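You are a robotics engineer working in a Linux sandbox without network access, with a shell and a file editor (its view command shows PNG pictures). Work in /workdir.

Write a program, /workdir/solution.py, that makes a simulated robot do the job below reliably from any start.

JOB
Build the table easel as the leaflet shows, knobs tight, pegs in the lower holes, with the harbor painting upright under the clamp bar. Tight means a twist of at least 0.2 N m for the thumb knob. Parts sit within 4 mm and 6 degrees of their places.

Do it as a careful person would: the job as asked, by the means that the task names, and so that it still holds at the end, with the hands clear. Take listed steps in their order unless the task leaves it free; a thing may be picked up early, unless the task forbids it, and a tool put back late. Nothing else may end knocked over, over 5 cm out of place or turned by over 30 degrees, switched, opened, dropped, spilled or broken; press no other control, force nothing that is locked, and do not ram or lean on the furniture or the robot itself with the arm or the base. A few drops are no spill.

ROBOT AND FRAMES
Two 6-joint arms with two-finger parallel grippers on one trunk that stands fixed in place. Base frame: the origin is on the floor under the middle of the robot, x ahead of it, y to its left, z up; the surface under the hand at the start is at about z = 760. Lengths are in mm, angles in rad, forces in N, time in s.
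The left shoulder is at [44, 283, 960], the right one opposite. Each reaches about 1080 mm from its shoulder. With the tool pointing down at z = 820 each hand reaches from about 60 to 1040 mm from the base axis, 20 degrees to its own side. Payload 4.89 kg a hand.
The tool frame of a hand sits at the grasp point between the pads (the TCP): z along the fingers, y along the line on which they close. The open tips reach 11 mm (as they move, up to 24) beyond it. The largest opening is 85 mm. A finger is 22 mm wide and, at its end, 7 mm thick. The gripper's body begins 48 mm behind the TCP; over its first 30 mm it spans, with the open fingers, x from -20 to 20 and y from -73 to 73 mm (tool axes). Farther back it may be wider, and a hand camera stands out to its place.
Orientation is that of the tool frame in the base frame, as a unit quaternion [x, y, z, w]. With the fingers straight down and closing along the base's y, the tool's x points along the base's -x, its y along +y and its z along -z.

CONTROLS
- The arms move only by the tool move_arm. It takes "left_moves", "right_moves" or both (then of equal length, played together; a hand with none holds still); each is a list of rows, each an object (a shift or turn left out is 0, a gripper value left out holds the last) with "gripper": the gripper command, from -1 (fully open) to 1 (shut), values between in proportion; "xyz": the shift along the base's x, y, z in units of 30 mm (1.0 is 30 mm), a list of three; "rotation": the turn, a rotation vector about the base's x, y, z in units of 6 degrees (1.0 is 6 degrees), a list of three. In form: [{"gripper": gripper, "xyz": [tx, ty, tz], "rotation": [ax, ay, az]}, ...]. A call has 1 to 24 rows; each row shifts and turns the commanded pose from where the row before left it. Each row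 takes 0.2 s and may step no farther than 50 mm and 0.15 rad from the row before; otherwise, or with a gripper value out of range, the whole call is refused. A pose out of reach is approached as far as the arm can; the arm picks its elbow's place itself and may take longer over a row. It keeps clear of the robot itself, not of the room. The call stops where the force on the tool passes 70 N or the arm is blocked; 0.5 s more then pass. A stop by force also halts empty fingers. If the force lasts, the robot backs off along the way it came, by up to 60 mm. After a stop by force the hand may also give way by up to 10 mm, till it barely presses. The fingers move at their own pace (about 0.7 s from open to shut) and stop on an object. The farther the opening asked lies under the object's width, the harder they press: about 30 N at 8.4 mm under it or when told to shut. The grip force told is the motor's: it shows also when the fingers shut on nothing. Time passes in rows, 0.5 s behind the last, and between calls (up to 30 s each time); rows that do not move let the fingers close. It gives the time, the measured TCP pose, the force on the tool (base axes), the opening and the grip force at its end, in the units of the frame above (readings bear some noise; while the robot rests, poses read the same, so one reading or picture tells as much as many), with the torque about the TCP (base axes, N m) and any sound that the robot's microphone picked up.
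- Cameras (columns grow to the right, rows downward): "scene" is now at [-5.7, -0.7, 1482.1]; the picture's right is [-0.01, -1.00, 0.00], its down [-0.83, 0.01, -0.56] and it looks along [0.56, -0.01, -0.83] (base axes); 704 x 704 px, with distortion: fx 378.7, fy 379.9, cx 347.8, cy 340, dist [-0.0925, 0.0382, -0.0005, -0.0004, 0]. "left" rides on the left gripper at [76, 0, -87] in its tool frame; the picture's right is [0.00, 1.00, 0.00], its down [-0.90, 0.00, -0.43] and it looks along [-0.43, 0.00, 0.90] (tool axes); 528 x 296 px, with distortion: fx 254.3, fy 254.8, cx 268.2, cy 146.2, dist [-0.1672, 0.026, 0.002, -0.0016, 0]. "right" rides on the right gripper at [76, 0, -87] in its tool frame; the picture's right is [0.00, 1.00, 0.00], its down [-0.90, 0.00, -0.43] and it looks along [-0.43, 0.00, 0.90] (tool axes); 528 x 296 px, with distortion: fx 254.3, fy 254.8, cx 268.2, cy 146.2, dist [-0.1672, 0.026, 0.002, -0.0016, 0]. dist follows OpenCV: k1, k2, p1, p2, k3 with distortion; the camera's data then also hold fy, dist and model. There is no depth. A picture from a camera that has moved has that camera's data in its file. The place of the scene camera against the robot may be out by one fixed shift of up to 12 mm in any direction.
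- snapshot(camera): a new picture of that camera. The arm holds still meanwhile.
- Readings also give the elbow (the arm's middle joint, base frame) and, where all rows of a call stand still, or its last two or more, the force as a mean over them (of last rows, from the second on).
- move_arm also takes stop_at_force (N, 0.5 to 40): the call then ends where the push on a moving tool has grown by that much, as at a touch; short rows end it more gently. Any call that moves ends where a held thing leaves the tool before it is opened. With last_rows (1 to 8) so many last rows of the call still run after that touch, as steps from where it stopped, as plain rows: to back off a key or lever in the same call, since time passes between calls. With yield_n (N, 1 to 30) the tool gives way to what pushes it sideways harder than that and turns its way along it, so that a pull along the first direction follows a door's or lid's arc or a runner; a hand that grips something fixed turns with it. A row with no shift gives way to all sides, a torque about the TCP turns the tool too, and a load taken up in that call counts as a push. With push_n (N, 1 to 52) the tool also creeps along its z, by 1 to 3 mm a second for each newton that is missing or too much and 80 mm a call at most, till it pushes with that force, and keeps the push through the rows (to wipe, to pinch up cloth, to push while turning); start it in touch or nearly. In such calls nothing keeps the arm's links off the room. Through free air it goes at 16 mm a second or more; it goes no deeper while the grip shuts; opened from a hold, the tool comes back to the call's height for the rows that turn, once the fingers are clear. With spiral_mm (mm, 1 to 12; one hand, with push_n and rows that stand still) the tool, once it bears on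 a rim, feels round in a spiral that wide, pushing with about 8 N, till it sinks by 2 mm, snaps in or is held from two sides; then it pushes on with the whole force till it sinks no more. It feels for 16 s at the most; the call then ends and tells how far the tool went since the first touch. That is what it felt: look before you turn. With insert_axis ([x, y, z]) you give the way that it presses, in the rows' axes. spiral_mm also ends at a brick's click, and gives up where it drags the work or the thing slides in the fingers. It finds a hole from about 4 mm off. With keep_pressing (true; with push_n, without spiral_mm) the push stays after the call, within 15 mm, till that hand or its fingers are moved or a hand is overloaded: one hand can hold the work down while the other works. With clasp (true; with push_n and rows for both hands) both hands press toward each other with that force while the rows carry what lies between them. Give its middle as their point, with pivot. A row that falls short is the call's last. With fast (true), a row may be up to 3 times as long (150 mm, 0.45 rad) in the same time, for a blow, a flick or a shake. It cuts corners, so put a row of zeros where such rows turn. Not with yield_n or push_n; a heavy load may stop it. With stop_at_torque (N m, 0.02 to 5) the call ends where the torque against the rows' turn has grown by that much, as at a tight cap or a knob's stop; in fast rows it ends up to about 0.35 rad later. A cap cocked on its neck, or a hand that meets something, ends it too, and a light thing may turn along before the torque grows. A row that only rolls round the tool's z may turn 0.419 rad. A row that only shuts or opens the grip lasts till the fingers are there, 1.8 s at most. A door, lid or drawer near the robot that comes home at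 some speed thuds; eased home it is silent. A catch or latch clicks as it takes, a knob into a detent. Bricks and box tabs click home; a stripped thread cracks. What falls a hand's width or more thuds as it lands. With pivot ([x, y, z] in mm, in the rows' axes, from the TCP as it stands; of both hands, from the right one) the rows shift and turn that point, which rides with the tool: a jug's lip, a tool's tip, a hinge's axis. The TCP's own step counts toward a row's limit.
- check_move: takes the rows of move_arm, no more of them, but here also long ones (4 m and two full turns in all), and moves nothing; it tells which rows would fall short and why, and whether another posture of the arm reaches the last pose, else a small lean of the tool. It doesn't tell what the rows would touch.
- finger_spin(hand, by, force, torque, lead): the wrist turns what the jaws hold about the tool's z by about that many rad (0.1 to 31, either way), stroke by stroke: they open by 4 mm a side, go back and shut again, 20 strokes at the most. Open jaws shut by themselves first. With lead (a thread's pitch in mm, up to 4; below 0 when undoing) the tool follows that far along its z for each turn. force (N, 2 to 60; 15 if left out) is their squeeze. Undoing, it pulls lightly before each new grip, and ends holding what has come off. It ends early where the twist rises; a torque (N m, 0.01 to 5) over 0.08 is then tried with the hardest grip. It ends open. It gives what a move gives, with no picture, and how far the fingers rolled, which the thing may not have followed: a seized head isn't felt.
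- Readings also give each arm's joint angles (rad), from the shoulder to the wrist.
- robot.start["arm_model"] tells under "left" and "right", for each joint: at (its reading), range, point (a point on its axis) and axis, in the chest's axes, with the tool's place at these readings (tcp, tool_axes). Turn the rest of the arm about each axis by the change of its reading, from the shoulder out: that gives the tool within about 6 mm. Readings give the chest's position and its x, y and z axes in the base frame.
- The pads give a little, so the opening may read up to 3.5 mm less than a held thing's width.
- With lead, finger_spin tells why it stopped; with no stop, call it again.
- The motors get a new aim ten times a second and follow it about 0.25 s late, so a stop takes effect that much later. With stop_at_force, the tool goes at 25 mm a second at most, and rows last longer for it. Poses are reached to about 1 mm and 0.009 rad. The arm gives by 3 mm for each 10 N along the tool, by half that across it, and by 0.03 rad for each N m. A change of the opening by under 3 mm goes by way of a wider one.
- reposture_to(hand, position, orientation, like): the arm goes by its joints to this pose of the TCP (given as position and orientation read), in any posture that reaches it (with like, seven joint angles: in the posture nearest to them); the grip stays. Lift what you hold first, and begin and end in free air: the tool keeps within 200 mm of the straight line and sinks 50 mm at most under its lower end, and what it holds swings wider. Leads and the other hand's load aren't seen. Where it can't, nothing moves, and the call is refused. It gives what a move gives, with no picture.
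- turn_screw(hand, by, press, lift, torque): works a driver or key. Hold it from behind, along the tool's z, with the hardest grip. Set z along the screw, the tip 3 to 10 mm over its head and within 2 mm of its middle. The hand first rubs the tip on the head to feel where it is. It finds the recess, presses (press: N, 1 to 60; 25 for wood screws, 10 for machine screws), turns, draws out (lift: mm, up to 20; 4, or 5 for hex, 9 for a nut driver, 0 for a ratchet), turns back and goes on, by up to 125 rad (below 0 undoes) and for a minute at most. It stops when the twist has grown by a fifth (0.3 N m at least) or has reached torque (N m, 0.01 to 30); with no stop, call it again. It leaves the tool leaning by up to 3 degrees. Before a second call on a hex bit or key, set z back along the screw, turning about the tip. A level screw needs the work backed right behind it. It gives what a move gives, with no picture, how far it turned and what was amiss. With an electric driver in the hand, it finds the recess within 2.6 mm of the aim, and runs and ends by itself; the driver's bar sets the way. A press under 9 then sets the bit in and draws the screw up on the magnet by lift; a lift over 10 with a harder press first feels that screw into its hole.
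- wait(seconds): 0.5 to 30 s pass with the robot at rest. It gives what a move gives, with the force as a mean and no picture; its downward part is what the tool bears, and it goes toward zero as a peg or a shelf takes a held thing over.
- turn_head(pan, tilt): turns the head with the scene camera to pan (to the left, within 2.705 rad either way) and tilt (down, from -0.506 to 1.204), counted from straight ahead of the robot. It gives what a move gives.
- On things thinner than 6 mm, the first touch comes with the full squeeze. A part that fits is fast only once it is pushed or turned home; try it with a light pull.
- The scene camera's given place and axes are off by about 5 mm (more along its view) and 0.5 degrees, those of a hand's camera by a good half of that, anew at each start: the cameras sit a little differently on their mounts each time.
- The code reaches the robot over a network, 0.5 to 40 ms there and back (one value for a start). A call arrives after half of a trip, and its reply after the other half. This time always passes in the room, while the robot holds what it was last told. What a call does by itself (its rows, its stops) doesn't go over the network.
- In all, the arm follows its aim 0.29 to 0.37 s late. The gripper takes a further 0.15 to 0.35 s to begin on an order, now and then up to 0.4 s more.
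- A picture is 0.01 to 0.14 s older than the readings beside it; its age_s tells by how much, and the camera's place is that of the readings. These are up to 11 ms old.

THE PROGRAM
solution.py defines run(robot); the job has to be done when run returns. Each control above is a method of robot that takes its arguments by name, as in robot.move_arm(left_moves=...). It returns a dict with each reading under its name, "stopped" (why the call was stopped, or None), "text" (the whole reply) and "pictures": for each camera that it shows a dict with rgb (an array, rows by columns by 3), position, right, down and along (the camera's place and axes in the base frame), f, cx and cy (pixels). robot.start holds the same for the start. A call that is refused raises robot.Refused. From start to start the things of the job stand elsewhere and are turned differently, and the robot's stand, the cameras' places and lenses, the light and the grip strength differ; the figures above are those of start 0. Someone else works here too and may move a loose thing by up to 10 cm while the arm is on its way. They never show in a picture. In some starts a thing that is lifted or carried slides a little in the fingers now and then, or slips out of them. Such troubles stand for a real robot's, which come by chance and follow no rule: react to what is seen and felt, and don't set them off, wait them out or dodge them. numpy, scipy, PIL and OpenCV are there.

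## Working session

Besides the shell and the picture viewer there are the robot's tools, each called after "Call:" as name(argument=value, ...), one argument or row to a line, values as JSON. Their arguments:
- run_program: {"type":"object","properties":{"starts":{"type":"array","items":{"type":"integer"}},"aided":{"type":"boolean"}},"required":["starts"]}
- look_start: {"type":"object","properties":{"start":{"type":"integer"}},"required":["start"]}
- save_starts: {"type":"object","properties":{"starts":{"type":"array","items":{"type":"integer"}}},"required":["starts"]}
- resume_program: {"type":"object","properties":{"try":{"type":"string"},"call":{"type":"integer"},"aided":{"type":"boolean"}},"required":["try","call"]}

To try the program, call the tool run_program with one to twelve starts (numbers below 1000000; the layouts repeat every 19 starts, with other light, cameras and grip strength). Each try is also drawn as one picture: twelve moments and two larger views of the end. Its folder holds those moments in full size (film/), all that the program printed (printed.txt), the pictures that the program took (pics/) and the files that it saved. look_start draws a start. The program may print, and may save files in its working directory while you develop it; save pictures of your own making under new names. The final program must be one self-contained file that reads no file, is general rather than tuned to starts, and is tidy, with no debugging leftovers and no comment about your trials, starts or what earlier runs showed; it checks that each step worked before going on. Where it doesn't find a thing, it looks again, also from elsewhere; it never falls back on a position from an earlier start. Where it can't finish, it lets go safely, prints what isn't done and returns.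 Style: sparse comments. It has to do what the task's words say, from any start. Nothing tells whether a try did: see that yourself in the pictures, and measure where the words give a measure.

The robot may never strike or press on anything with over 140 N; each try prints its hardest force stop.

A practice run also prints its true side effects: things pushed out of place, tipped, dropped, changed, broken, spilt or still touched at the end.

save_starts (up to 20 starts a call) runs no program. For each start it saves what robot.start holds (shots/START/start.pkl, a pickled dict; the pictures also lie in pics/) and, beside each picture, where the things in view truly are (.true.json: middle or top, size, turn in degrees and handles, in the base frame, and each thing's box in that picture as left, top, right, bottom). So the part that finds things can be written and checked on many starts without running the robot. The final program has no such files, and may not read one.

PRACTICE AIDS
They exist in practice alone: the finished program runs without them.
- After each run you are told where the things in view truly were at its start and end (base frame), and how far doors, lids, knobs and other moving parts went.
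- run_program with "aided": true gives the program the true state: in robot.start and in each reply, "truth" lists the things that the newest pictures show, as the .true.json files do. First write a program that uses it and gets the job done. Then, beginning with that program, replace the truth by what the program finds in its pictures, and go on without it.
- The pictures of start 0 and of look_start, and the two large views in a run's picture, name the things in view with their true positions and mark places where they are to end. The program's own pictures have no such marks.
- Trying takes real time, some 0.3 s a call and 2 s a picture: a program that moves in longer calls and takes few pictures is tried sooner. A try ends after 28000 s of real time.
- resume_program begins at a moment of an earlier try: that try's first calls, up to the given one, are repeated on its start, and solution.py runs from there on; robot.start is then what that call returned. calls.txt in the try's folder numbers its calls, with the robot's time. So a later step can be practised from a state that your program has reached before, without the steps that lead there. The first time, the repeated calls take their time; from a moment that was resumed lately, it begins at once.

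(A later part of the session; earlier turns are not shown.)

Call:
run_program(
  starts=[27,33,37,31],
)

```text
start 27: the program ran to its end; ended at 3102 s after 1380 calls; force stops 0; side effects: none; picture: runs/015_start27/film.png
truly, at the start (base frame, mm): easel base middle [739.0, 106.0, 779.0], turned -87.0 degrees; socket rail middle [811.0, 428.0, 796.0], turned -92.0 degrees; easel post middle [631.0, 433.0, 783.0], turned -92.0 degrees; stop peg middle [671.0, -264.0, 775.0], turned -90.0 degrees; easel post middle [685.0, 432.0, 783.0], turned -92.0 degrees; stop peg middle [671.0, -314.0, 775.0], turned -90.0 degrees; easel ledge middle [745.0, 430.0, 787.0], turned -92.0 degrees; harbor painting middle [786.0, -150.0, 782.0], turned -90.0 degrees; clamp bar middle [692.0, -150.0, 780.0], turned -90.0 degrees; top rail middle [607.0, 1.0, 775.0], turned 97.0 degrees; thumb knob middle [697.0, -422.0, 770.0], turned -21.0 degrees; thumb knob middle [588.0, -386.0, 770.0], turned 1.0 degrees; easel knob board middle [728.0, -200.0, 770.0], turned -90.0 degrees; easel post board middle [723.0, 431.0, 768.0], turned -92.0 degrees
truly, at the end (base frame, mm): easel base middle [736.0, 106.0, 779.0], turned -87.0 degrees; socket rail middle [737.0, 105.0, 808.0], turned -87.0 degrees; easel post middle [758.0, 151.0, 912.0], turned 3.0 degrees; stop peg middle [742.0, 150.0, 860.0], turned -83.0 degrees; easel post middle [763.0, 61.0, 912.0], turned 3.0 degrees; stop peg middle [746.0, 61.0, 860.0], turned -91.0 degrees; easel ledge middle [745.0, 106.0, 879.0], turned -87.0 degrees; harbor painting middle [788.0, -105.0, 782.0], turned 89.0 degrees; clamp bar middle [751.0, 106.0, 896.0], turned -87.0 degrees; top rail middle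 [662.0, 100.0, 791.0], turned 87.0 degrees; thumb knob middle [741.0, 1.0, 802.0], turned 26.0 degrees; thumb knob middle [731.0, 210.0, 802.0], turned -98.0 degrees; easel leaflet middle [972.0, 100.0, 895.0], turned -90.0 degrees; easel knob board middle [728.0, -200.0, 770.0], turned -90.0 degrees; easel post board middle [723.0, 431.0, 768.0], turned -92.0 degrees
truly, parts that move: watercolour set lid turns from 0 (shut) to 184 (open) degrees: -0 at the start, -0 to -0 on the way, -0 at the end
r None [769.2 111.9 771. ] r=[0. 0. 0.]
[1322 2974s] refind clamp bar None [769.2 111.9 771. ] r=[0. 0. 0.]
[1322 2974s] refind clamp bar None [769.2 111.9 771. ] r=[0. 0. 0.]
Trying again: the clamp bar is not to be found.
[1322 2974s] GAVE UP the clamp bar is not in its place
[1323 2990s] == checkpoint top rail
[1330 3007s] track base sup 0.68 weak 0.66 len 925 d=[-0.6 -0.1  0.1] r=[-0. -0. -0.]
[1330 3007s] track post sup 0.67 weak 0.57 len 339 d=[-0.1  1.2 -1.1] r=[0.  0.1 0. ]
[1330 3007s] track post sup 0.67 weak 0.51 len 352 d=[ 0.   0.  -0.1] r=[0.1 0.  0. ]
[1337 3021s] track top rail sup 0.77 weak 0.69 len 935 d=[-0.5 -1.2 -1.1] r=[-1.9  0.1  0. ]
[1337 3021s] rival top rail sup 0.76 weak 0.69 len 935 d=[-0.5 -1.2 -1.1] r=[-2.1  0.1  0. ] 436.14 434.92
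[1337 3021s] plan top rail left 1.47 0.67 14.00 [-6.6  0.  29.2] r=[  0. 160.   0.]
[1341 3028s] last look top rail sup 0.79 weak 0.77 len 528 d=[0.5 0.2 0.1] r=[-0.  -0.1 -0. ]
[1345 3032s] last look top rail sup 0.79 weak 0.77 len 670 d=[ 0.3  0.1 -0.1] r=[ 0.1  0.  -0. ]
[1350 3039s] descent None [1.   0.41]
[1354 3045s] shut 27.80 28 [-1.   0.   0.9]
[1357 3048s] == checkpoint lifted top rail
[1358 3051s] INJECTED DROP top rail [674.1 101.7 846.1] r=[ -3.1  -2.7 -83.3]
Trying again: injected.
[1361 3054s] == checkpoint trouble
[1372 3079s] track base sup 0.63 weak 0.59 len 930 d=[ 0.1 -0.1  0.2] r=[-0.  -0.  -0.1]
[1372 3079s] track post sup 0.64 weak 0.42 len 366 d=[ 0.2 -0.9  0.9] r=[ 0.1 -0.  -0. ]
[1372 3079s] track post sup 0.66 weak 0.53 len 344 d=[-0.1  0.4  0.1] r=[0.1 0.1 0. ]
art, joint.path()))
  File "solution.py", line 1802, in fetch
    cell.inspect(part)
  File "solution.py", line 1491, in inspect
    self.refind(part)
  File "solution.py", line 1477, in refind
    views += self.look(self.free_arm(place), [part], place, 320, 200, 4)
  File "solution.py", line 1419, in look
    if arm.travel_to_any(self.viewpoints(arm, parts, focus, distance, radius, eyes, normal=normal)):
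  File "solution.py", line 1173, in travel_to_any
    self.follow(legs, goal)
  File "solution.py", line 1188, in follow
    stopped = self.play(poses[1:])
  File "solution.py", line 1053, in play
    stopped = self.command(rows, **options)
  File "solution.py", line 1039, in command
    stopped = self.cell.call("move_arm", **{self.name + "_moves": rows}, **options)["stopped"]
  File "solution.py", line 2298, in call
    raise RuntimeError("dev time limit")
RuntimeError: dev time limit

[1380 3102s] cpu 477.13

start 33: the program ran to its end; ended at 316 s after 132 calls; force stops 0; side effects: none; picture: runs/015_start33/film.png
truly, at the start (base frame, mm): easel base middle [722.0, 106.0, 779.0], turned -89.0 degrees; socket rail middle [828.0, 491.0, 796.0], turned 94.0 degrees; easel post middle [630.0, 426.0, 783.0], turned -86.0 degrees; stop peg middle [671.0, -264.0, 775.0], turned -90.0 degrees; easel post middle [684.0, 429.0, 783.0], turned -86.0 degrees; stop peg middle [671.0, -314.0, 775.0], turned -90.0 degrees; easel ledge middle [743.0, 433.0, 787.0], turned -86.0 degrees; harbor painting middle [786.0, -150.0, 782.0], turned -90.0 degrees; clamp bar middle [839.0, -386.0, 772.0], turned -22.0 degrees; top rail middle [593.0, -207.0, 775.0], turned -94.0 degrees; thumb knob middle [676.0, -102.0, 778.0], turned 154.0 degrees; thumb knob middle [803.0, -298.0, 778.0], turned -172.0 degrees; easel knob board middle [728.0, -200.0, 770.0], turned -90.0 degrees; easel post board middle [721.0, 431.0, 768.0], turned -86.0 degrees
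truly, at the end (base frame, mm): easel base middle [722.0, 106.0, 779.0], turned -89.0 degrees; socket rail middle [828.0, 491.0, 796.0], turned 94.0 degrees; easel post middle [630.0, 426.0, 783.0], turned -86.0 degrees; stop peg middle [671.0, -264.0, 775.0], turned -90.0 degrees; easel post middle [684.0, 429.0, 783.0], turned -86.0 degrees; stop peg middle [671.0, -314.0, 775.0], turned -90.0 degrees; easel ledge middle [743.0, 433.0, 787.0], turned -86.0 degrees; harbor painting middle [786.0, -150.0, 782.0], turned -90.0 degrees; clamp bar middle [839.0, -386.0, 772.0], turned -22.0 degrees; top rail middle [593.0, -207.0, 775.0], turned -94.0 degrees; thumb knob middle [676.0, -102.0, 778.0], turned 154.0 degrees; thumb knob middle [803.0, -298.0, 778.0], turned -172.0 degrees; easel post board middle [721.0, 431.0, 768.0], turned -86.0 degrees
truly, parts that move: watercolour set lid turns from 0 (shut) to 184 (open) degrees: -0 at the start, -0 to -0 on the way, -0 at the end
[48 102s] search base [  0.62   0.62 721.24 106.58 779.2 ]
[48 102s] search socket rail [  0.82   0.78 829.06 491.92 794.87]
[48 102s] search ledge [  0.78   0.61 744.11 433.33 787.05]
[48 102s] search post [  0.79   0.75 683.31 429.49 782.55]
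[48 102s] search post [  0.78   0.76 629.35 425.83 782.75]
[48 102s] search top rail [   0.78    0.76  592.47 -206.54  774.02]
[48 102s] search clamp bar [   0.75    0.7   838.41 -384.35  770.17]
[48 102s] search painting [   0.65    0.55  785.83 -149.03  780.82]
[48 102s] search peg [   0.75    0.7   670.7  -313.8   774.38]
[48 102s] search peg [   0.75    0.7   670.75 -263.66  774.48]
[48 102s] search knob [   0.74    0.67  802.34 -296.97  775.77]
[48 102s] search knob [   0.69    0.65  675.35 -101.83  776.45]
[48 102s] search board [  0.55   0.53 723.33 431.86 764.72]
[48 102s] search board None
[90 216s] search board None
[131 306s] search board None
Giving up: the board was not found.
[132 315s] == checkpoint trouble
Not in place: socket rail, ledge, post, post, top rail, clamp bar, painting, peg, peg, knob, knob.
[132 315s] cpu 143.73

start 37: the program ran to its end; ended at 2684 s after 1156 calls; force stops 0; side effects: none; picture: runs/015_start37/film.png
truly, at the start (base frame, mm): easel base middle [661.0, -57.0, 779.0], turned 98.0 degrees; socket rail middle [766.0, 250.0, 796.0], turned -90.0 degrees; easel post middle [564.0, 220.0, 779.0], turned -74.0 degrees; stop peg middle [621.0, -414.0, 775.0], turned -90.0 degrees; easel post middle [640.0, 250.0, 783.0], turned -90.0 degrees; stop peg middle [621.0, -464.0, 775.0], turned -90.0 degrees; easel ledge middle [700.0, 250.0, 787.0], turned -90.0 degrees; harbor painting middle [736.0, -300.0, 782.0], turned -90.0 degrees; clamp bar middle [642.0, -300.0, 780.0], turned -90.0 degrees; top rail middle [570.0, -341.0, 785.0], turned -92.0 degrees; thumb knob middle [693.0, -532.0, 770.0], turned 152.0 degrees; thumb knob middle [566.0, -455.0, 778.0], turned 167.0 degrees; easel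 knob board middle [678.0, -350.0, 770.0], turned -90.0 degrees; easel post board middle [678.0, 250.0, 768.0], turned -90.0 degrees; easel leaflet middle [922.0, -50.0, 895.0], turned -90.0 degrees
truly, at the end (base frame, mm): easel base middle [656.0, -54.0, 779.0], turned -91.0 degrees; socket rail middle [656.0, -54.0, 808.0], turned -90.0 degrees; easel post middle [680.0, -9.0, 912.0], turned 0.0 degrees; stop peg middle [663.0, -98.0, 860.0], turned 87.0 degrees; easel post middle [680.0, -99.0, 912.0], turned 0.0 degrees; stop peg middle [663.0, -9.0, 860.0], turned -79.0 degrees; easel ledge middle [665.0, -54.0, 878.0], turned -90.0 degrees; harbor painting middle [675.0, -54.0, 933.0], turned -90.0 degrees; clamp bar middle [691.0, -53.0, 986.0], turned -90.0 degrees; top rail middle [705.0, -54.0, 1026.0], turned -90.0 degrees; thumb knob middle [654.0, -159.0, 802.0], turned 14.0 degrees; thumb knob middle [657.0, 51.0, 802.0], turned -47.0 degrees; easel knob board middle [678.0, -350.0, 770.0], turned -90.0 degrees; easel post board middle [678.0, 250.0, 768.0], turned -90.0 degrees
truly, parts that move: watercolour set lid turns from 0 (shut) to 184 (open) degrees: -0 at the start, -0 to -0 on the way, -0 at the end; white mailer front wall turns from 90 (shut) to 0 (open) degrees: -0 at the start, -0 to -0 on the way, -0 at the end
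1 2533s] shut 27.90 28 [ 0.4  0.2 -0.1]
[1084 2537s] == checkpoint lifted top rail
[1096 2562s] grip top rail sup 0.71 weak 0.69 len 1279 d=[ 1.9 -1.  -0.5] r=[-0.1 -1.7  0.1]
[1102 2576s] grip top rail sup 0.66 weak 0.62 len 1338 d=[0.2 0.2 0.4] r=[-0.4 -0.2  0.2]
[1105 2584s] descent None [0.37 0.35]
[1110 2590s] shut 28.10 28 [0.9 0.3 0.8]
[1123 2625s] grip top rail sup 0.76 weak 0.70 len 808 d=[-0.3 -0.7 -2.6] r=[-0.1 -0.1 -0.3]
[1123 2625s] still post sup 0.56 weak 0.36 len 85 d=[-1.2  0.6 -0.8] r=[0. 0. 0.]
[1123 2625s] still post sup 0.74 weak 0.72 len 100 d=[ 0.1 -0.  -0.2] r=[ 0. -0.  0.]
[1123 2625s] align 2.33 [-2.33 -0.33 41.16] 0.95
[1129 2631s] grip top rail sup 0.69 weak 0.63 len 791 d=[ 0.2 -0.3  0.4] r=[-0.1 -0.1 -0. ]
[1129 2631s] still post sup 0.78 weak 0.70 len 58 d=[-0.4  0.4 -0. ] r=[0. 0. 0.]
[1129 2631s] still post sup 0.72 weak 0.70 len 75 d=[ 0.   0.1 -0. ] r=[ 0. -0. -0.]
[1129 2631s] align 0.83 [-0.31 -0.39  9.32] 0.35
[1130 2633s] == checkpoint aligned top rail
[1135 2640s] enter None [ 0.58 -0.81 -8.26] [ 0.6 -0.6 -1.1] [-0.01  0.01 -0.01]
[1136 2644s] home stopped [ 0.57 -0.98 -0.45] [ 0.2 -0.5 -0.4] [ 0.03 -0.01  0.01]
[1144 2651s] seat top rail sup 0.72 weak 0.65 len 777 d=[ 0.3 -0.5 -0.5] r=[-0.4  0.3 -0.1]
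[1144 2651s] result [ 0.3  -0.48 -0.5 ] 0.52
[1145 2652s] == checkpoint end
[1154 2677s] track base sup 0.61 weak 0.54 len 1352 d=[ 0.4  0.9 -0.8] r=[ 0.   0.  -0.1]
[1154 2677s] review socket rail sup 0.41 weak 0.38 len 433 d=[ 0.8 -0.  -1.2] r=[-0.1  0.  -0. ]
[1154 2677s] review knob sup 0.84 weak 0.81 len 143 d=[ 2.1 -2.6 -3. ] r=[ 0. -0. -0.]
[1154 2677s] review knob sup 0.80 weak 0.76 len 143 d=[ 0.7 -2.3 -1.3] r=[ 0. -0.  0.]
[1154 2677s] review post sup 0.74 weak 0.74 len 103 d=[-0.2 -0.5 -0. ] r=[-0.1 -0.   0. ]
[1154 2677s] review post sup 0.61 weak 0.60 len 106 d=[-0.6 -0.1  0. ] r=[-0.   0.1 -0. ]
[1154 2677s] review peg sup 0.50 weak 0.45 len 68 d=[ 0.4 -0.6 -0.5] r=[ 0. -0. -0.]
[1154 2677s] review peg sup 0.66 weak 0.63 len 75 d=[-0.1  1.3  0.2] r=[0. 0. 0.]
[1154 2677s] review ledge sup 0.64 weak 0.60 len 617 d=[-0.6 -0.1 -1.4] r=[ 0.1 -0.1  0.3]
[1154 2677s] review painting sup 0.54 weak 0.43 len 912 d=[ 0.7  0.3 -1.7] r=[-0.1  0.   0.2]
[1154 2677s] review clamp bar sup 0.81 weak 0.80 len 595 d=[-0.6  1.5  1. ] r=[-0.2 -0.   0.1]
[1154 2677s] review top rail sup 0.69 weak 0.68 len 223 d=[-0.1 -0.1  1.3] r=[ 0.   0.2 -0. ]
[1155 2680s] == checkpoint trouble
The easel is built.
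[1156 2684s] cpu 449.30

start 31: the program ran to its end; ended at 2332 s after 984 calls; force stops 0; side effects: none; picture: runs/015_start31/film.png
truly, at the start (base frame, mm): easel base middle [745.0, -3.0, 779.0], turned -90.0 degrees; socket rail middle [815.0, 319.0, 796.0], turned -92.0 degrees; easel post middle [635.0, 325.0, 783.0], turned -92.0 degrees; stop peg middle [671.0, -364.0, 775.0], turned -90.0 degrees; easel post middle [689.0, 323.0, 783.0], turned -92.0 degrees; stop peg middle [671.0, -414.0, 775.0], turned -90.0 degrees; easel ledge middle [749.0, 321.0, 787.0], turned -92.0 degrees; harbor painting middle [786.0, -250.0, 782.0], turned -90.0 degrees; clamp bar middle [692.0, -250.0, 780.0], turned -90.0 degrees; top rail middle [586.0, -351.0, 774.0], turned -87.0 degrees; thumb knob middle [746.0, -357.0, 778.0], turned -87.0 degrees; thumb knob middle [616.0, -128.0, 770.0], turned -163.0 degrees; easel knob board middle [728.0, -300.0, 770.0], turned -90.0 degrees; easel post board middle [727.0, 322.0, 768.0], turned -92.0 degrees
truly, at the end (base frame, mm): easel base middle [745.0, -3.0, 779.0], turned -90.0 degrees; socket rail middle [746.0, -2.0, 808.0], turned -90.0 degrees; easel post middle [769.0, 42.0, 912.0], turned 0.0 degrees; stop peg middle [753.0, -47.0, 860.0], turned -88.0 degrees; easel post middle [770.0, -48.0, 912.0], turned 0.0 degrees; stop peg middle [752.0, 42.0, 860.0], turned -84.0 degrees; easel ledge middle [755.0, -3.0, 878.0], turned -90.0 degrees; harbor painting middle [765.0, -1.0, 933.0], turned -90.0 degrees; clamp bar middle [780.0, -3.0, 986.0], turned -90.0 degrees; top rail middle [794.0, -3.0, 1026.0], turned -90.0 degrees; thumb knob middle [744.0, 102.0, 802.0],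 turned -8.0 degrees; thumb knob middle [745.0, -108.0, 802.0], turned 154.0 degrees; easel post board middle [727.0, 322.0, 768.0], turned -92.0 degrees; easel knob board middle [728.0, -300.0, 770.0], turned -90.0 degrees
truly, parts that move: watercolour set lid turns from 0 (shut) to 184 (open) degrees: -0 at the start, -0 to -0 on the way, -0 at the end
 descent None [0.4  0.26]
[912 2187s] shut 21.90 22 [-0.9 -0.1  0.6]
[915 2191s] == checkpoint lifted top rail
[926 2215s] grip top rail sup 0.76 weak 0.66 len 996 d=[-0.6  0.2  0.5] r=[-0.1 -0.1  0.1]
[932 2229s] grip top rail sup 0.76 weak 0.62 len 1072 d=[-0.  -0.2 -0. ] r=[ 0. -0. -0.]
[937 2239s] descent None [0.91 0.16]
[940 2242s] shut 27.90 28 [-0.3  0.3  0.7]
[952 2274s] grip top rail sup 0.79 weak 0.74 len 515 d=[ 0.5 -0.4 -2.4] r=[ 0.  -2.9  0.8]
[952 2274s] still post sup 0.69 weak 0.49 len 270 d=[-0.5  1.5 -0.1] r=[0.  0.  0.1]
[952 2274s] still post sup 0.80 weak 0.78 len 97 d=[ 0.3 -0.2 -0.3] r=[-0. -0.  0.]
[952 2274s] align 2.50 [ 2.18 -2.6  38.91] 2.72
[957 2279s] grip top rail sup 0.78 weak 0.75 len 465 d=[-0.  -0.1  0. ] r=[ 0.  -0.2  0.1]
[957 2279s] still post sup 0.82 weak 0.75 len 208 d=[0.  0.1 0.2] r=[-0. -0.  0.]
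[957 2279s] still post sup 0.77 weak 0.76 len 73 d=[ 0.   0.  -0.1] r=[ 0. -0. -0.]
[957 2279s] align 0.24 [-0.06 -0.3   8.69] 0.25
[958 2281s] == checkpoint aligned top rail
[962 2287s] enter None [ 0.25 -0.45 -7.1 ] [-1.  -0.1 -0.9] [-0.05 -0.02  0.02]
[963 2291s] home stopped [ 0.51 -0.4   0.56] [-0.1 -0.3  0.6] [-0.05  0.02 -0.03]
[971 2298s] seat top rail sup 0.76 weak 0.71 len 641 d=[ 0.6 -0.3 -0.5] r=[-0.3 -0.  -0.3]
[971 2298s] result [ 0.6  -0.29 -0.5 ] 0.43
[972 2299s] == checkpoint end
[982 2325s] track base sup 0.65 weak 0.58 len 1400 d=[-1.3  1.5 -0.2] r=[ 0.  -0.  -0.3]
[982 2325s] review socket rail sup 0.47 weak 0.43 len 408 d=[ 0.4 -0.2  0.3] r=[-0.2  0.  -0.1]
[982 2325s] review knob sup 0.78 weak 0.75 len 173 d=[-0.3 -1.1  0. ] r=[ 0.  0. -0.]
[982 2325s] review knob sup 0.86 weak 0.83 len 172 d=[-0.   0.1 -1.3] r=[-0.  0. -0.]
[982 2325s] review post sup 0.75 weak 0.74 len 96 d=[-0.2 -2.1  0. ] r=[0.1 0.1 0. ]
[982 2325s] review post sup 0.59 weak 0.58 len 90 d=[ 1.2 -0.6  0. ] r=[ 0.   0.1 -0.1]
[982 2325s] review peg sup 0.58 weak 0.53 len 63 d=[-0.9 -0.7 -1.3] r=[ 0. -0. -0.]
[982 2325s] review peg sup 0.69 weak 0.63 len 65 d=[ 0.2 -1.2 -0. ] r=[ 0. -0.  0.]
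[982 2325s] review ledge sup 0.77 weak 0.77 len 611 d=[ 1.  -0.7 -0.4] r=[-0.1 -0.1 -0.1]
[982 2325s] review painting sup 0.52 weak 0.51 len 897 d=[-1.3  0.6 -2.8] r=[ 0.1  0.4 -0. ]
[982 2325s] review clamp bar sup 0.87 weak 0.67 len 614 d=[ 1.1  0.8 -0.6] r=[-0.3 -0.1 -0.1]
[982 2325s] review top rail sup 0.89 weak 0.87 len 116 d=[ 1.6 -0.2  0.6] r=[ 0.   0.2 -0. ]
[983 2327s] == checkpoint trouble
The easel is built.
[984 2332s] cpu 396.13
```

```bash
cd /workdir; cat /tmp/dry1.txt; cat > dev/brief.sh <<'EOF'
#!/bin/bash
grep -v "still\|last look\|track base\|track post\|search \|descent None\|review\|checkpoint lifted\|checkpoint aligned\|rival\| plan \|^s \[" runs/$1/printed.txt | cut -c1-${2:-130}
EOF
chmod +x dev/brief.sh; dev/brief.sh 015_start27 | sed -n '/checkpoint painting/,$p' | head -75
```

```text
   handover painting [ 614. -191. 1015.]
11 ok rows 4010 calls 345 cpu 108
   handover knob [ 723. -272.  940.]
   handover painting [ 739. -193. 1012.]
16 ok rows 4252 calls 356 cpu 130
   handover painting [670. 192. 900.]
17 ok rows 4111 calls 345 cpu 221
   handover knob [662. 387. 962.]
   handover painting [653. -79. 915.]
6 ok rows 4188 calls 362 cpu 205
[760 1725s] == checkpoint painting
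[775 1758s] track painting sup 0.63 weak 0.54 len 2469 d=[ 0.1  0.3 -0.8] r=[0.6 0.7 0.1]
[789 1784s] scoop down stopped [-0.1  -9.11 -2.2 ] [-0.1  0.9  0.3]
[791 1788s] scoop in None [-0.1   3.09 -1.  ] [-0.4  1.1  0.1]
[795 1791s] scoop shut 9.90 [0.4 0.  2.9]
[796 1796s] scoop up 4.00 [ 0.2 -0.3  0.1]
[800 1802s] STOP move_arm stopped in row 10 (right hand): the held thing left the tool; the commanded pose is now the measured one
Trying again: the painting slipped out of the fingers.
[801 1803s] == checkpoint trouble
[824 1857s] views painting sup 0.13 weak 0.08 len 2333 d=[ 0.7 -0.4 -1.5] r=[ 2.4 -0.4 -0.6]
[824 1857s] refind painting None [ 779.1 -136.7  773. ] r=[0. 0. 0.]
[824 1857s] refind painting None [ 779.1 -136.7  773. ] r=[0. 0. 0.]
[824 1857s] refind painting None [ 779.1 -136.7  773. ] r=[0. 0. 0.]
[867 1948s] views painting sup 0.11 weak 0.06 len 4160 d=[ 0.8 -0.7 -0.7] r=[ 1.8 -0.5 -0.4]
[867 1948s] refind painting None [ 779.1 -136.7  773. ] r=[0. 0. 0.]
[867 1948s] refind painting None [ 779.1 -136.7  773. ] r=[0. 0. 0.]
[867 1948s] refind painting None [ 779.1 -136.7  773. ] r=[0. 0. 0.]
[909 2042s] views painting sup 0.11 weak 0.06 len 6689 d=[ 0.1 -0.7 -1.2] r=[ 0.8 -1.  -0.6]
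[909 2042s] refind painting None [ 779.1 -136.7  773. ] r=[0. 0. 0.]
[909 2042s] refind painting None [ 779.1 -136.7  773. ] r=[0. 0. 0.]
[909 2042s] refind painting None [ 779.1 -136.7  773. ] r=[0. 0. 0.]
Trying again: the painting is not to be found.
[910 2058s] == checkpoint trouble
[931 2113s] views painting sup 0.13 weak 0.08 len 2324 d=[ 0.2 -1.9 -2.2] r=[ 0.5 -0.2 -0.6]
[931 2113s] refind painting None [ 779.1 -136.7  773. ] r=[0. 0. 0.]
[931 2113s] refind painting None [ 779.1 -136.7  773. ] r=[0. 0. 0.]
[931 2113s] refind painting None [ 779.1 -136.7  773. ] r=[0. 0. 0.]
[975 2205s] views painting sup 0.12 weak 0.07 len 4164 d=[ 0.3 -1.3 -1.3] r=[ 0.4 -0.3 -0.7]
[975 2205s] refind painting None [ 779.1 -136.7  773. ] r=[0. 0. 0.]
[975 2205s] refind painting None [ 779.1 -136.7  773. ] r=[0. 0. 0.]
[975 2205s] refind painting None [ 779.1 -136.7  773. ] r=[0. 0. 0.]
[1017 2300s] views painting sup 0.11 weak 0.06 len 6689 d=[ 0.1 -0.8 -1.5] r=[-0.3 -0.9 -0.7]
[1017 2300s] refind painting None [ 779.1 -136.7  773. ] r=[0. 0. 0.]
[1017 2300s] refind painting None [ 779.1 -136.7  773. ] r=[0. 0. 0.]
[1017 2300s] refind painting None [ 779.1 -136.7  773. ] r=[0. 0. 0.]
Trying again: the painting is not to be found.
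[1017 2300s] GAVE UP the painting is not in its place
[1018 2314s] == checkpoint clamp bar
[1033 2348s] track clamp bar sup 0.71 weak 0.69 len 1458 d=[-0.4  0.4 -0.5] r=[0.9 0.4 0.1]
[1053 2383s] shut 40.90 40.80 [-0.1  0.6  0. ]
[1063 2401s] grip clamp bar sup 0.61 weak 0.31 len 1424 d=[-1.5  1.4  0.9] r=[-0.4 -0.2  0.1]
[1063 2401s] align 1.98 [-0.29  2.04 42.71] 0.66
[1068 2406s] grip clamp bar sup 0.64 weak 0.39 len 1461 d=[ 0.9 -0.5 -0.4] r=[-0.3  0.  -0. ]
[1068 2406s] align 1.26 [ 0.85 -0.05  8.87] 0.45
[1073 2410s] grip clamp bar sup 0.61 weak 0.33 len 1461 d=[-0.2 -0.1  0.1] r=[-0.1  0.1  0.1]
[1073 2410s] align 0.37 [0.22 0.53 9.31] 0.11
[1079 2420s] enter None [ 1.19 -1.16 -6.72] [-0.4 -0.1 -0.9] [ 0.    0.   -0.02]
[1081 2427s] home None [ 0.73 -1.41 -7.72] [ 0.   0.8 -0.9] [0.01 0.   0.02]
[1089 2433s] seat clamp bar sup 0.04 weak 0.03 len 1056 d=[ 0.6  0.  -1.2] r=[-0.1 -1.   0.4]
[1098 2459s] seat clamp bar sup 0.08 weak 0.04 len 1125 d=[-0.  -1.4  3.1] r=[-0.9  2.  -0.2]
[1099 2461s] == checkpoint trouble
[1102 2462s] seat clamp bar sup 0.05 weak 0.03 len 492 d=[-1.1  0.6 43.5] r=[0.2 0.8 0.6]
[1109 2478s] seat clamp bar sup 0.13 weak 0.05 len 1123 d=[-0.9 -2.8 -4.1] r=[-1.1 -0.5 -0.1]
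[1133 2538s] views clamp bar sup 0.08 weak 0.06 len 818 d=[-0.6  1.2  0.6] r=[0.8 0.3 1. ]
[1133 2538s] refind clamp bar None [769.2 111.9 771. ] r=[0. 0. 0.]
[1133 2538s] refind clamp bar None [769.2 111.9 771. ] r=[0. 0. 0.]
[1133 2538s] refind clamp bar None [769.2 111.9 771. ] r=[0. 0. 0.]
[1176 2627s] views clamp bar sup 0.08 weak 0.06 len 1354 d=[-0.   0.9 -0.4] r=[0.4 0.2 0.2]
[1176 2627s] refind clamp bar None [769.2 111.9 771. ] r=[0. 0. 0.]
[1176 2627s] refind clamp bar None [769.2 111.9 771. ] r=[0. 0. 0.]
[1176 2627s] refind clamp bar None [769.2 111.9 771. ] r=[0. 0. 0.]
[1215 2717s] views clamp bar sup 0.08 weak 0.07 len 1814 d=[ 0.1  1.5 -0.5] r=[-0.4 -0.1 -0.3]
[1215 2717s] refind clamp bar None [769.2 111.9 771. ] r=[0. 0. 0.]
[1215 2717s] refind clamp bar None [769.2 111.9 771. ] r=[0. 0. 0.]
[1215 2717s] refind clamp bar None [769.2 111.9 771. ] r=[0. 0. 0.]
Trying again: the clamp bar is not to be found.
[1216 2734s] == checkpoint trouble
[1240 2795s] views clamp bar sup 0.08 weak 0.05 len 815 d=[-0.4  0.8  0. ] r=[ 0.3 -0.3  1.1]
[1240 2795s] refind clamp bar None [769.2 111.9 771. ] r=[0. 0. 0.]
[1240 2795s] refind clamp bar None [769.2 111.9 771. ] r=[0. 0. 0.]
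[1240 2795s] refind clamp bar None [769.2 111.9 771. ] r=[0. 0. 0.]
[1283 2884s] views clamp bar sup 0.09 weak 0.06 len 1348 d=[ 0.3  0.9 -0.8] r=[ 0.2 -0.5  0.3]
[1283 2884s] refind clamp bar None [769.2 111.9 771. ] r=[0. 0. 0.]
[1283 2884s] refind clamp bar None [769.2 111.9 771. ] r=[0. 0. 0.]
[1283 2884s] refind clamp bar None [769.2 111.9 771. ] r=[0. 0. 0.]
```

```bash
cd /workdir; wc -l dev/p*.py; ls runs | tail -20
```

```text
   172 dev/p1_geom.py
   126 dev/p2_kin.py
   209 dev/p3_view.py
   243 dev/p4_shape.py
   215 dev/p5_fit.py
   263 dev/p6_arm.py
   263 dev/p7_cell.py
   349 dev/p8_grasp.py
   369 dev/p9_job.py
  2209 total
005_start18
005_start4
005_start6
005_start7
006_start0
007_start0
008_start0
009_start0
010_start0
011_start0
012_start0
013_start20
013_start22
013_start32
013_start35
014_start35
015_start27
015_start31
015_start33
015_start37
```

```bash
cd /workdir; cat dev/p7_cell.py
```

```text
# ---------------------------------------------------------------- what is known of the table

# Survey targets (ahead of the leaflet's foot, to the hand's side) with the camera's heading, lean and distance.
SURVEY = [(-150, 130, 0, 10, 340), (-150, 400, 0, 10, 340), (-190, 440, -90, 25, 290), (-200, 480, 0, 55, 260),
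          (-190, 440, 90, 35, 270), (-220, 130, 55, 35, 300)]
RESTING = (3, 3, 2, 3, 3, 3)


class Part:
    def __init__(self, name, shape):
        self.name, self.shape, self.T = name, shape, None
        self.carried, self.failures, self.placed, self.lost = [], [], False, False

    @property
    def middle(self):
        return apply(self.T, self.shape.middle)

    def family(self):
        return [self] + [member for part in self.carried for member in part.family()]

    def solid(self):
        return sum((part.shape.solid.at(part.T) for part in self.family()), Boxes())

    def points_near(self, focus, radius):
        shape = self.shape
        points = apply(self.T, shape.points + 0.8 * (shape.first + shape.second))
        distances = np.linalg.norm(points - focus, axis=1)
        points = points[distances <= max(radius, np.sort(distances)[30])]
        return points[np.linspace(0, len(points) - 1, 45).astype(int)]

    def move(self, T):
        """Sets the pose, and takes along what is mounted on the part."""
        change = T @ inv(self.T)
        for part in self.family():
            part.T = rigid(change @ part.T)


def level(T, shape, height):
    """The pose of a shape that lies flat at this height, with its front toward the robot."""
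    yaw = (heading(T[:3, 0]) + 180) % 180 - 180
    return pose(vec(*apply(T, shape.middle)[:2], height), turn(Z, yaw))


class Cell:
    def __init__(self, robot):
        self.robot, self.reading = robot, robot.start
        self.arms = {name: Arm(self, name) for name in ("left", "right")}
        self.leaflet, self.boards, self.fixtures = Part("leaflet", LEAFLET), [], Boxes()
        self.unknown = box((380, 1500), (-1000, 1000), (TABLE, TABLE + 70))
        self.base, self.rail, self.ledge = Part("base", BASE), Part("socket rail", RAIL), Part("ledge", LEDGE)
        self.clamp, self.top = Part("clamp bar", CLAMP), Part("top rail", TOP)
        self.painting = Part("painting", PAINTING)
        self.posts, self.pegs, self.knobs = ([Part(name, shape) for _ in range(2)] for name, shape in (
            ("post", POST), ("peg", PEG), ("knob", KNOB)))
        self.parts = [self.base, self.rail, self.ledge, *self.posts, self.top, self.clamp, self.painting,
                      *self.pegs, *self.knobs]

    def call(self, name, **arguments):
        try:
            reply = getattr(self.robot, name)(**arguments)
        except self.robot.Refused as refusal:
            for arm in self.arms.values():
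                arm.aim = arm.tool
            raise Trouble(f"{name} was refused ({refusal})") from refusal
        if "left_position" in reply:
            self.reading = reply
        for arm in self.arms.values():
            if arm.held:
                arm.held.move(arm.tool @ arm.grip)
        return reply

    def obstacles(self, without=(), table=True):
        things = self.unknown + self.fixtures
        if table:
            things += box((380, 1500), (-1000, 1000), (TABLE - 100, TABLE))
        if self.leaflet.T is not None:
            surroundings = (box((-900, 900), (55, 700), (0, 28)) + box((-900, 900), (190, 700), (0, 400))
                            + box((830, 1000), (-900, 700), (-300, 900)))
            things += (LEAFLET.solid.grown(4) + surroundings).at(self.leaflet.T)
        return sum((part.shape.solid.at(part.T) for part in self.known(without)), things)

    def known(self, without=()):
        left_out = [member for part in self.parts if part.lost or part in without for member in part.family()]
        return [part for part in self.parts if part.T is not None and part not in left_out]

    def things(self):
        return {part: part.shape.opaque.at(part.T) for part in self.known() + [self.leaflet]}

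    def snap(self, *arms):
        self.call("wait", seconds=0.5)
        views = []
        for arm in self.arms.values():
            arm.confirm_hold()
        for arm in arms:
            picture = self.call("snapshot", camera=arm.name)["pictures"][arm.name]
            blockers = (pads(arm.width) + linkage(arm.width)).at(arm.tool).grown(1.2) + arm.other.solid().grown(2)
            views.append(View(picture, arm.camera, blockers, self.things()))
        return views

    def find_leaflet(self):
        for pan, tilt in ((0.0, 0.8), (0.3, 0.7), (-0.3, 0.7)):
            self.call("turn_head", pan=pan, tilt=tilt)
            view = View(self.call("snapshot", camera="scene")["pictures"]["scene"], Camera(), Boxes(), {})
            learn_cloth([view])
            self.leaflet.T = find_leaflet(view)
            if self.leaflet.T is not None:
                return view
        raise Trouble("the leaflet that marks the workplace was not found")

    def sweep(self, arm, swing=0):
        """Pictures of this arm's half of the table."""
        views = []
        for ahead, aside, yaw, tilt, distance in SURVEY:
            target = apply(self.leaflet.T, (-aside * arm.side, ahead + swing, 0))
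            if arm.travel_to_any([looking_at(target, swing - yaw * arm.side, tilt, distance)]):
                views += self.snap(arm)
        arm.park()
        return views

    def table(self):
        x, y = self.leaflet.T[:2, 3]
        return (x - 430, x + 130), (y - 760, y + 760)

    def survey(self):
        for arm in self.arms.values():
            arm.open_to(85)
            arm.park()
        scene, views = self.find_leaflet(), []
        for arm in self.arms.values():
            own = []
            for swing in (0, 25, -25):
                own += self.sweep(arm, swing)
                learn_cloth(own)
                if calibrate(own):
                    break
            views += own
        self.leaflet.T = Fit(self.leaflet, self.leaflet.T, views + [scene], (15, 15, 1, 1, 0.5, 2), (14, 8, 4)).T
        boards, found = [Part("board", BOARD) for _ in range(2)], {}
        for part in self.parts + boards:
            for swing in (30, -30, None):
                for view in views:
                    view.things.update(found)
                fit = search(part, views, *self.table())
                log("search", part.name, fit and vec(fit.support, fit.weakest, *apply(fit.T, part.shape.middle)))
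                if fit or swing is None:
                    break
                views += [view for arm in self.arms.values() for view in self.sweep(arm, swing)]
            if not fit:
                raise Trouble(f"the {part.name} was not found")
            part.T = level(fit.T, BOARD, TABLE) if part.shape is BOARD else fit.T
            found[part] = part.shape.opaque.at(part.T)
        boards.sort(key=lambda board: np.linalg.norm(board.middle - self.painting.middle))
        for board, rests in zip(boards, (KNOB_BOARD_RESTS, POST_BOARD_RESTS)):
            self.fixtures += (BOARD.solid + rests).at(board.T)
            self.boards.append(board.T)
        self.unknown = Boxes()

    def viewpoints(self, arm, parts, focus, distance, radius, unlike=(), avoid=Boxes(), hidden=Boxes(), normal=Z):
        """Tool poses for pictures of the parts near the focus, best first, from other sides than the eyes given."""
        groups = [part.points_near(focus, radius) for part in parts]
        points, firsts = np.vstack(groups), np.cumsum([0] + [len(group) for group in groups[:-1]])
        things, hiding = arm.surroundings() + avoid.grown(14), sum(self.things().values(), arm.other.solid() + hidden)
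        goals, counts, angles, efforts = [], [], [], []
        for yaw, tilt, farther in itertools.product(range(-180, 180, 20), (15, 35, 52, 68), (1.0, 1.3, 1.7)):
            goal = looking_at(focus, yaw, tilt, distance * farther)
            q = arm.chain.solve(goal)
            if arm.chain.margin(q) < 0.15 or arm.clearance(goal, things, 85, q) < 18:
                continue
            camera = goal @ MOUNT
            local = apply(inv(camera), points)
            seen = (np.abs(local[:, :2]) < local[:, 2:] * (1.1, 0.56)).all(1)
            seen &= ~(hiding + (pads(85) + linkage(85)).at(goal)).hides(camera[:3, 3], points)
            goals.append(goal)
            counts.append(np.add.reduceat(seen.astype(float), firsts))
            angles.append(min([angle_between(focus - eye, camera[:3, 2]) for eye in unlike] + [55]) / 55)
            efforts.append(np.abs(q - arm.joints).sum() / 25 + 0.6 * (farther - 1) + 0.1 * (tilt > 60)
                           + 0.15 * (abs(yaw) > 110 and tilt > 20) + ramp(angle_between(-camera[:3, 2], normal), 58, 100))
        if not goals:
            return []
        shares = (np.array(counts) / np.maximum(np.max(counts, 0), 1)).mean(1)
        return [goals[i] for i in np.argsort(efforts - shares * (0.6 + np.array(angles)))]

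    def look(self, arm, parts, focus, distance, radius, count=2, normal=Z):
        views = []
        if arm.width < 80:
            arm.open_to(85)
        for _ in range(count):
            eyes = [view.eye for view in views]
            if arm.travel_to_any(self.viewpoints(arm, parts, focus, distance, radius, eyes, normal=normal)):
                views += self.snap(arm)
        return views

    def track(self, part, views, spread=RESTING, about=None):
        """Follows a small shift of the part; tells whether it is still about where it was."""
        fit = Fit(part, part.T, views, spread, (10, 5, 2.5), about)
        log("track", part.name, fit, part.T)
        if fit.good:
            part.move(fit.T)
        return fit.good

    def holder(self, part):
        return next((arm for arm in self.arms.values() if arm.held is part), None)

    def free_arm(self, point):
        return max((arm for arm in self.arms.values() if not arm.held), key=lambda arm: arm.side * point[1])

    def examine(self, part):
        """Takes a close look at a loose part; tells whether it is about where it was thought to be."""
        size, arm = (part.shape.high - part.shape.low).max(), self.free_arm(part.middle)
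        part.lost = False
        arm.other.park()
        views = self.look(arm, [part], part.middle, 165 + size / 5, size, 3 if part.shape is KNOB else 2)
        fit = Fit(part, part.T, views, RESTING, (10, 5, 2.5))
        log("track", part.name, fit, part.T)
        if views and not part.carried:
            rival = identify(part, [part.middle], heading(part.T[:3, :3] @ part.shape.attitudes[0].T @ X), views)
            log("rival", part.name, rival, part.T, fit.merit, rival.merit)
            if rival.good and (not fit.good or rival.merit > 1.08 * fit.merit + 10):
                fit = rival
        part.lost = not fit.good
        if fit.good:
            part.move(right_way_up(fit.T, views) if part is self.painting else fit.T)
        return fit.good

    def candidates(self, part, views, x, y):
        """Fits of the part in this stretch of the table, then on the base; each is left out once it is given."""
        on_base = [view.without(self.base) for view in views if self.base is not part and part.shape.filling != "wood"]
        for pictures, lifts in ((views, (2, 14)), (views, (2, 14)), (on_base, (BASE_HEIGHT,))):
            fit = search(part, pictures, x, y, lifts)
            log("refind", part.name, fit, part.T)
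            if fit and fit.length > 90:
                yield fit
                for view in views + on_base:
                    view.things[Part("decoy", part.shape)] = part.shape.solid.at(fit.T).grown(3)

    def refind(self, part):
        """Looks for a part that has been moved or has fallen: first nearby, then all over the table."""
        for arm in self.arms.values():
            arm.park()
        part.lost, views, corners = True, [], part.solid().corners()
        place, low, high = vec(*part.middle[:2], TABLE + 15), corners.min(0) - 100, corners.max(0) + 100
        if high[2] > TABLE + 250 and part.carried:
            self.unknown = box((low[0], high[0]), (low[1], high[1]), (TABLE, high[2] - 100))
        for stage in range(3):
            part.move(lying(part.shape, place, part.shape.attitudes[0]))
            if stage == 0:
                views += self.look(self.free_arm(place), [part], place, 320, 200, 4)
            for arm in self.arms.values() if stage else ():
                arm.other.park()
                views += [] if arm.held else self.sweep(arm, 30 * (stage - 1))
            for fit in self.candidates(part, views, *(self.table() if stage else place[:2, None] + (-260, 260))):
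                part.move(fit.T)
                self.unknown = Boxes()
                if self.examine(part):
                    return
        part.move(lying(part.shape, place, part.shape.attitudes[0]))
        raise Trouble(f"the {part.name} is not to be found")

    def inspect(self, part):
        if part.lost or not self.examine(part):
            self.refind(part)
```

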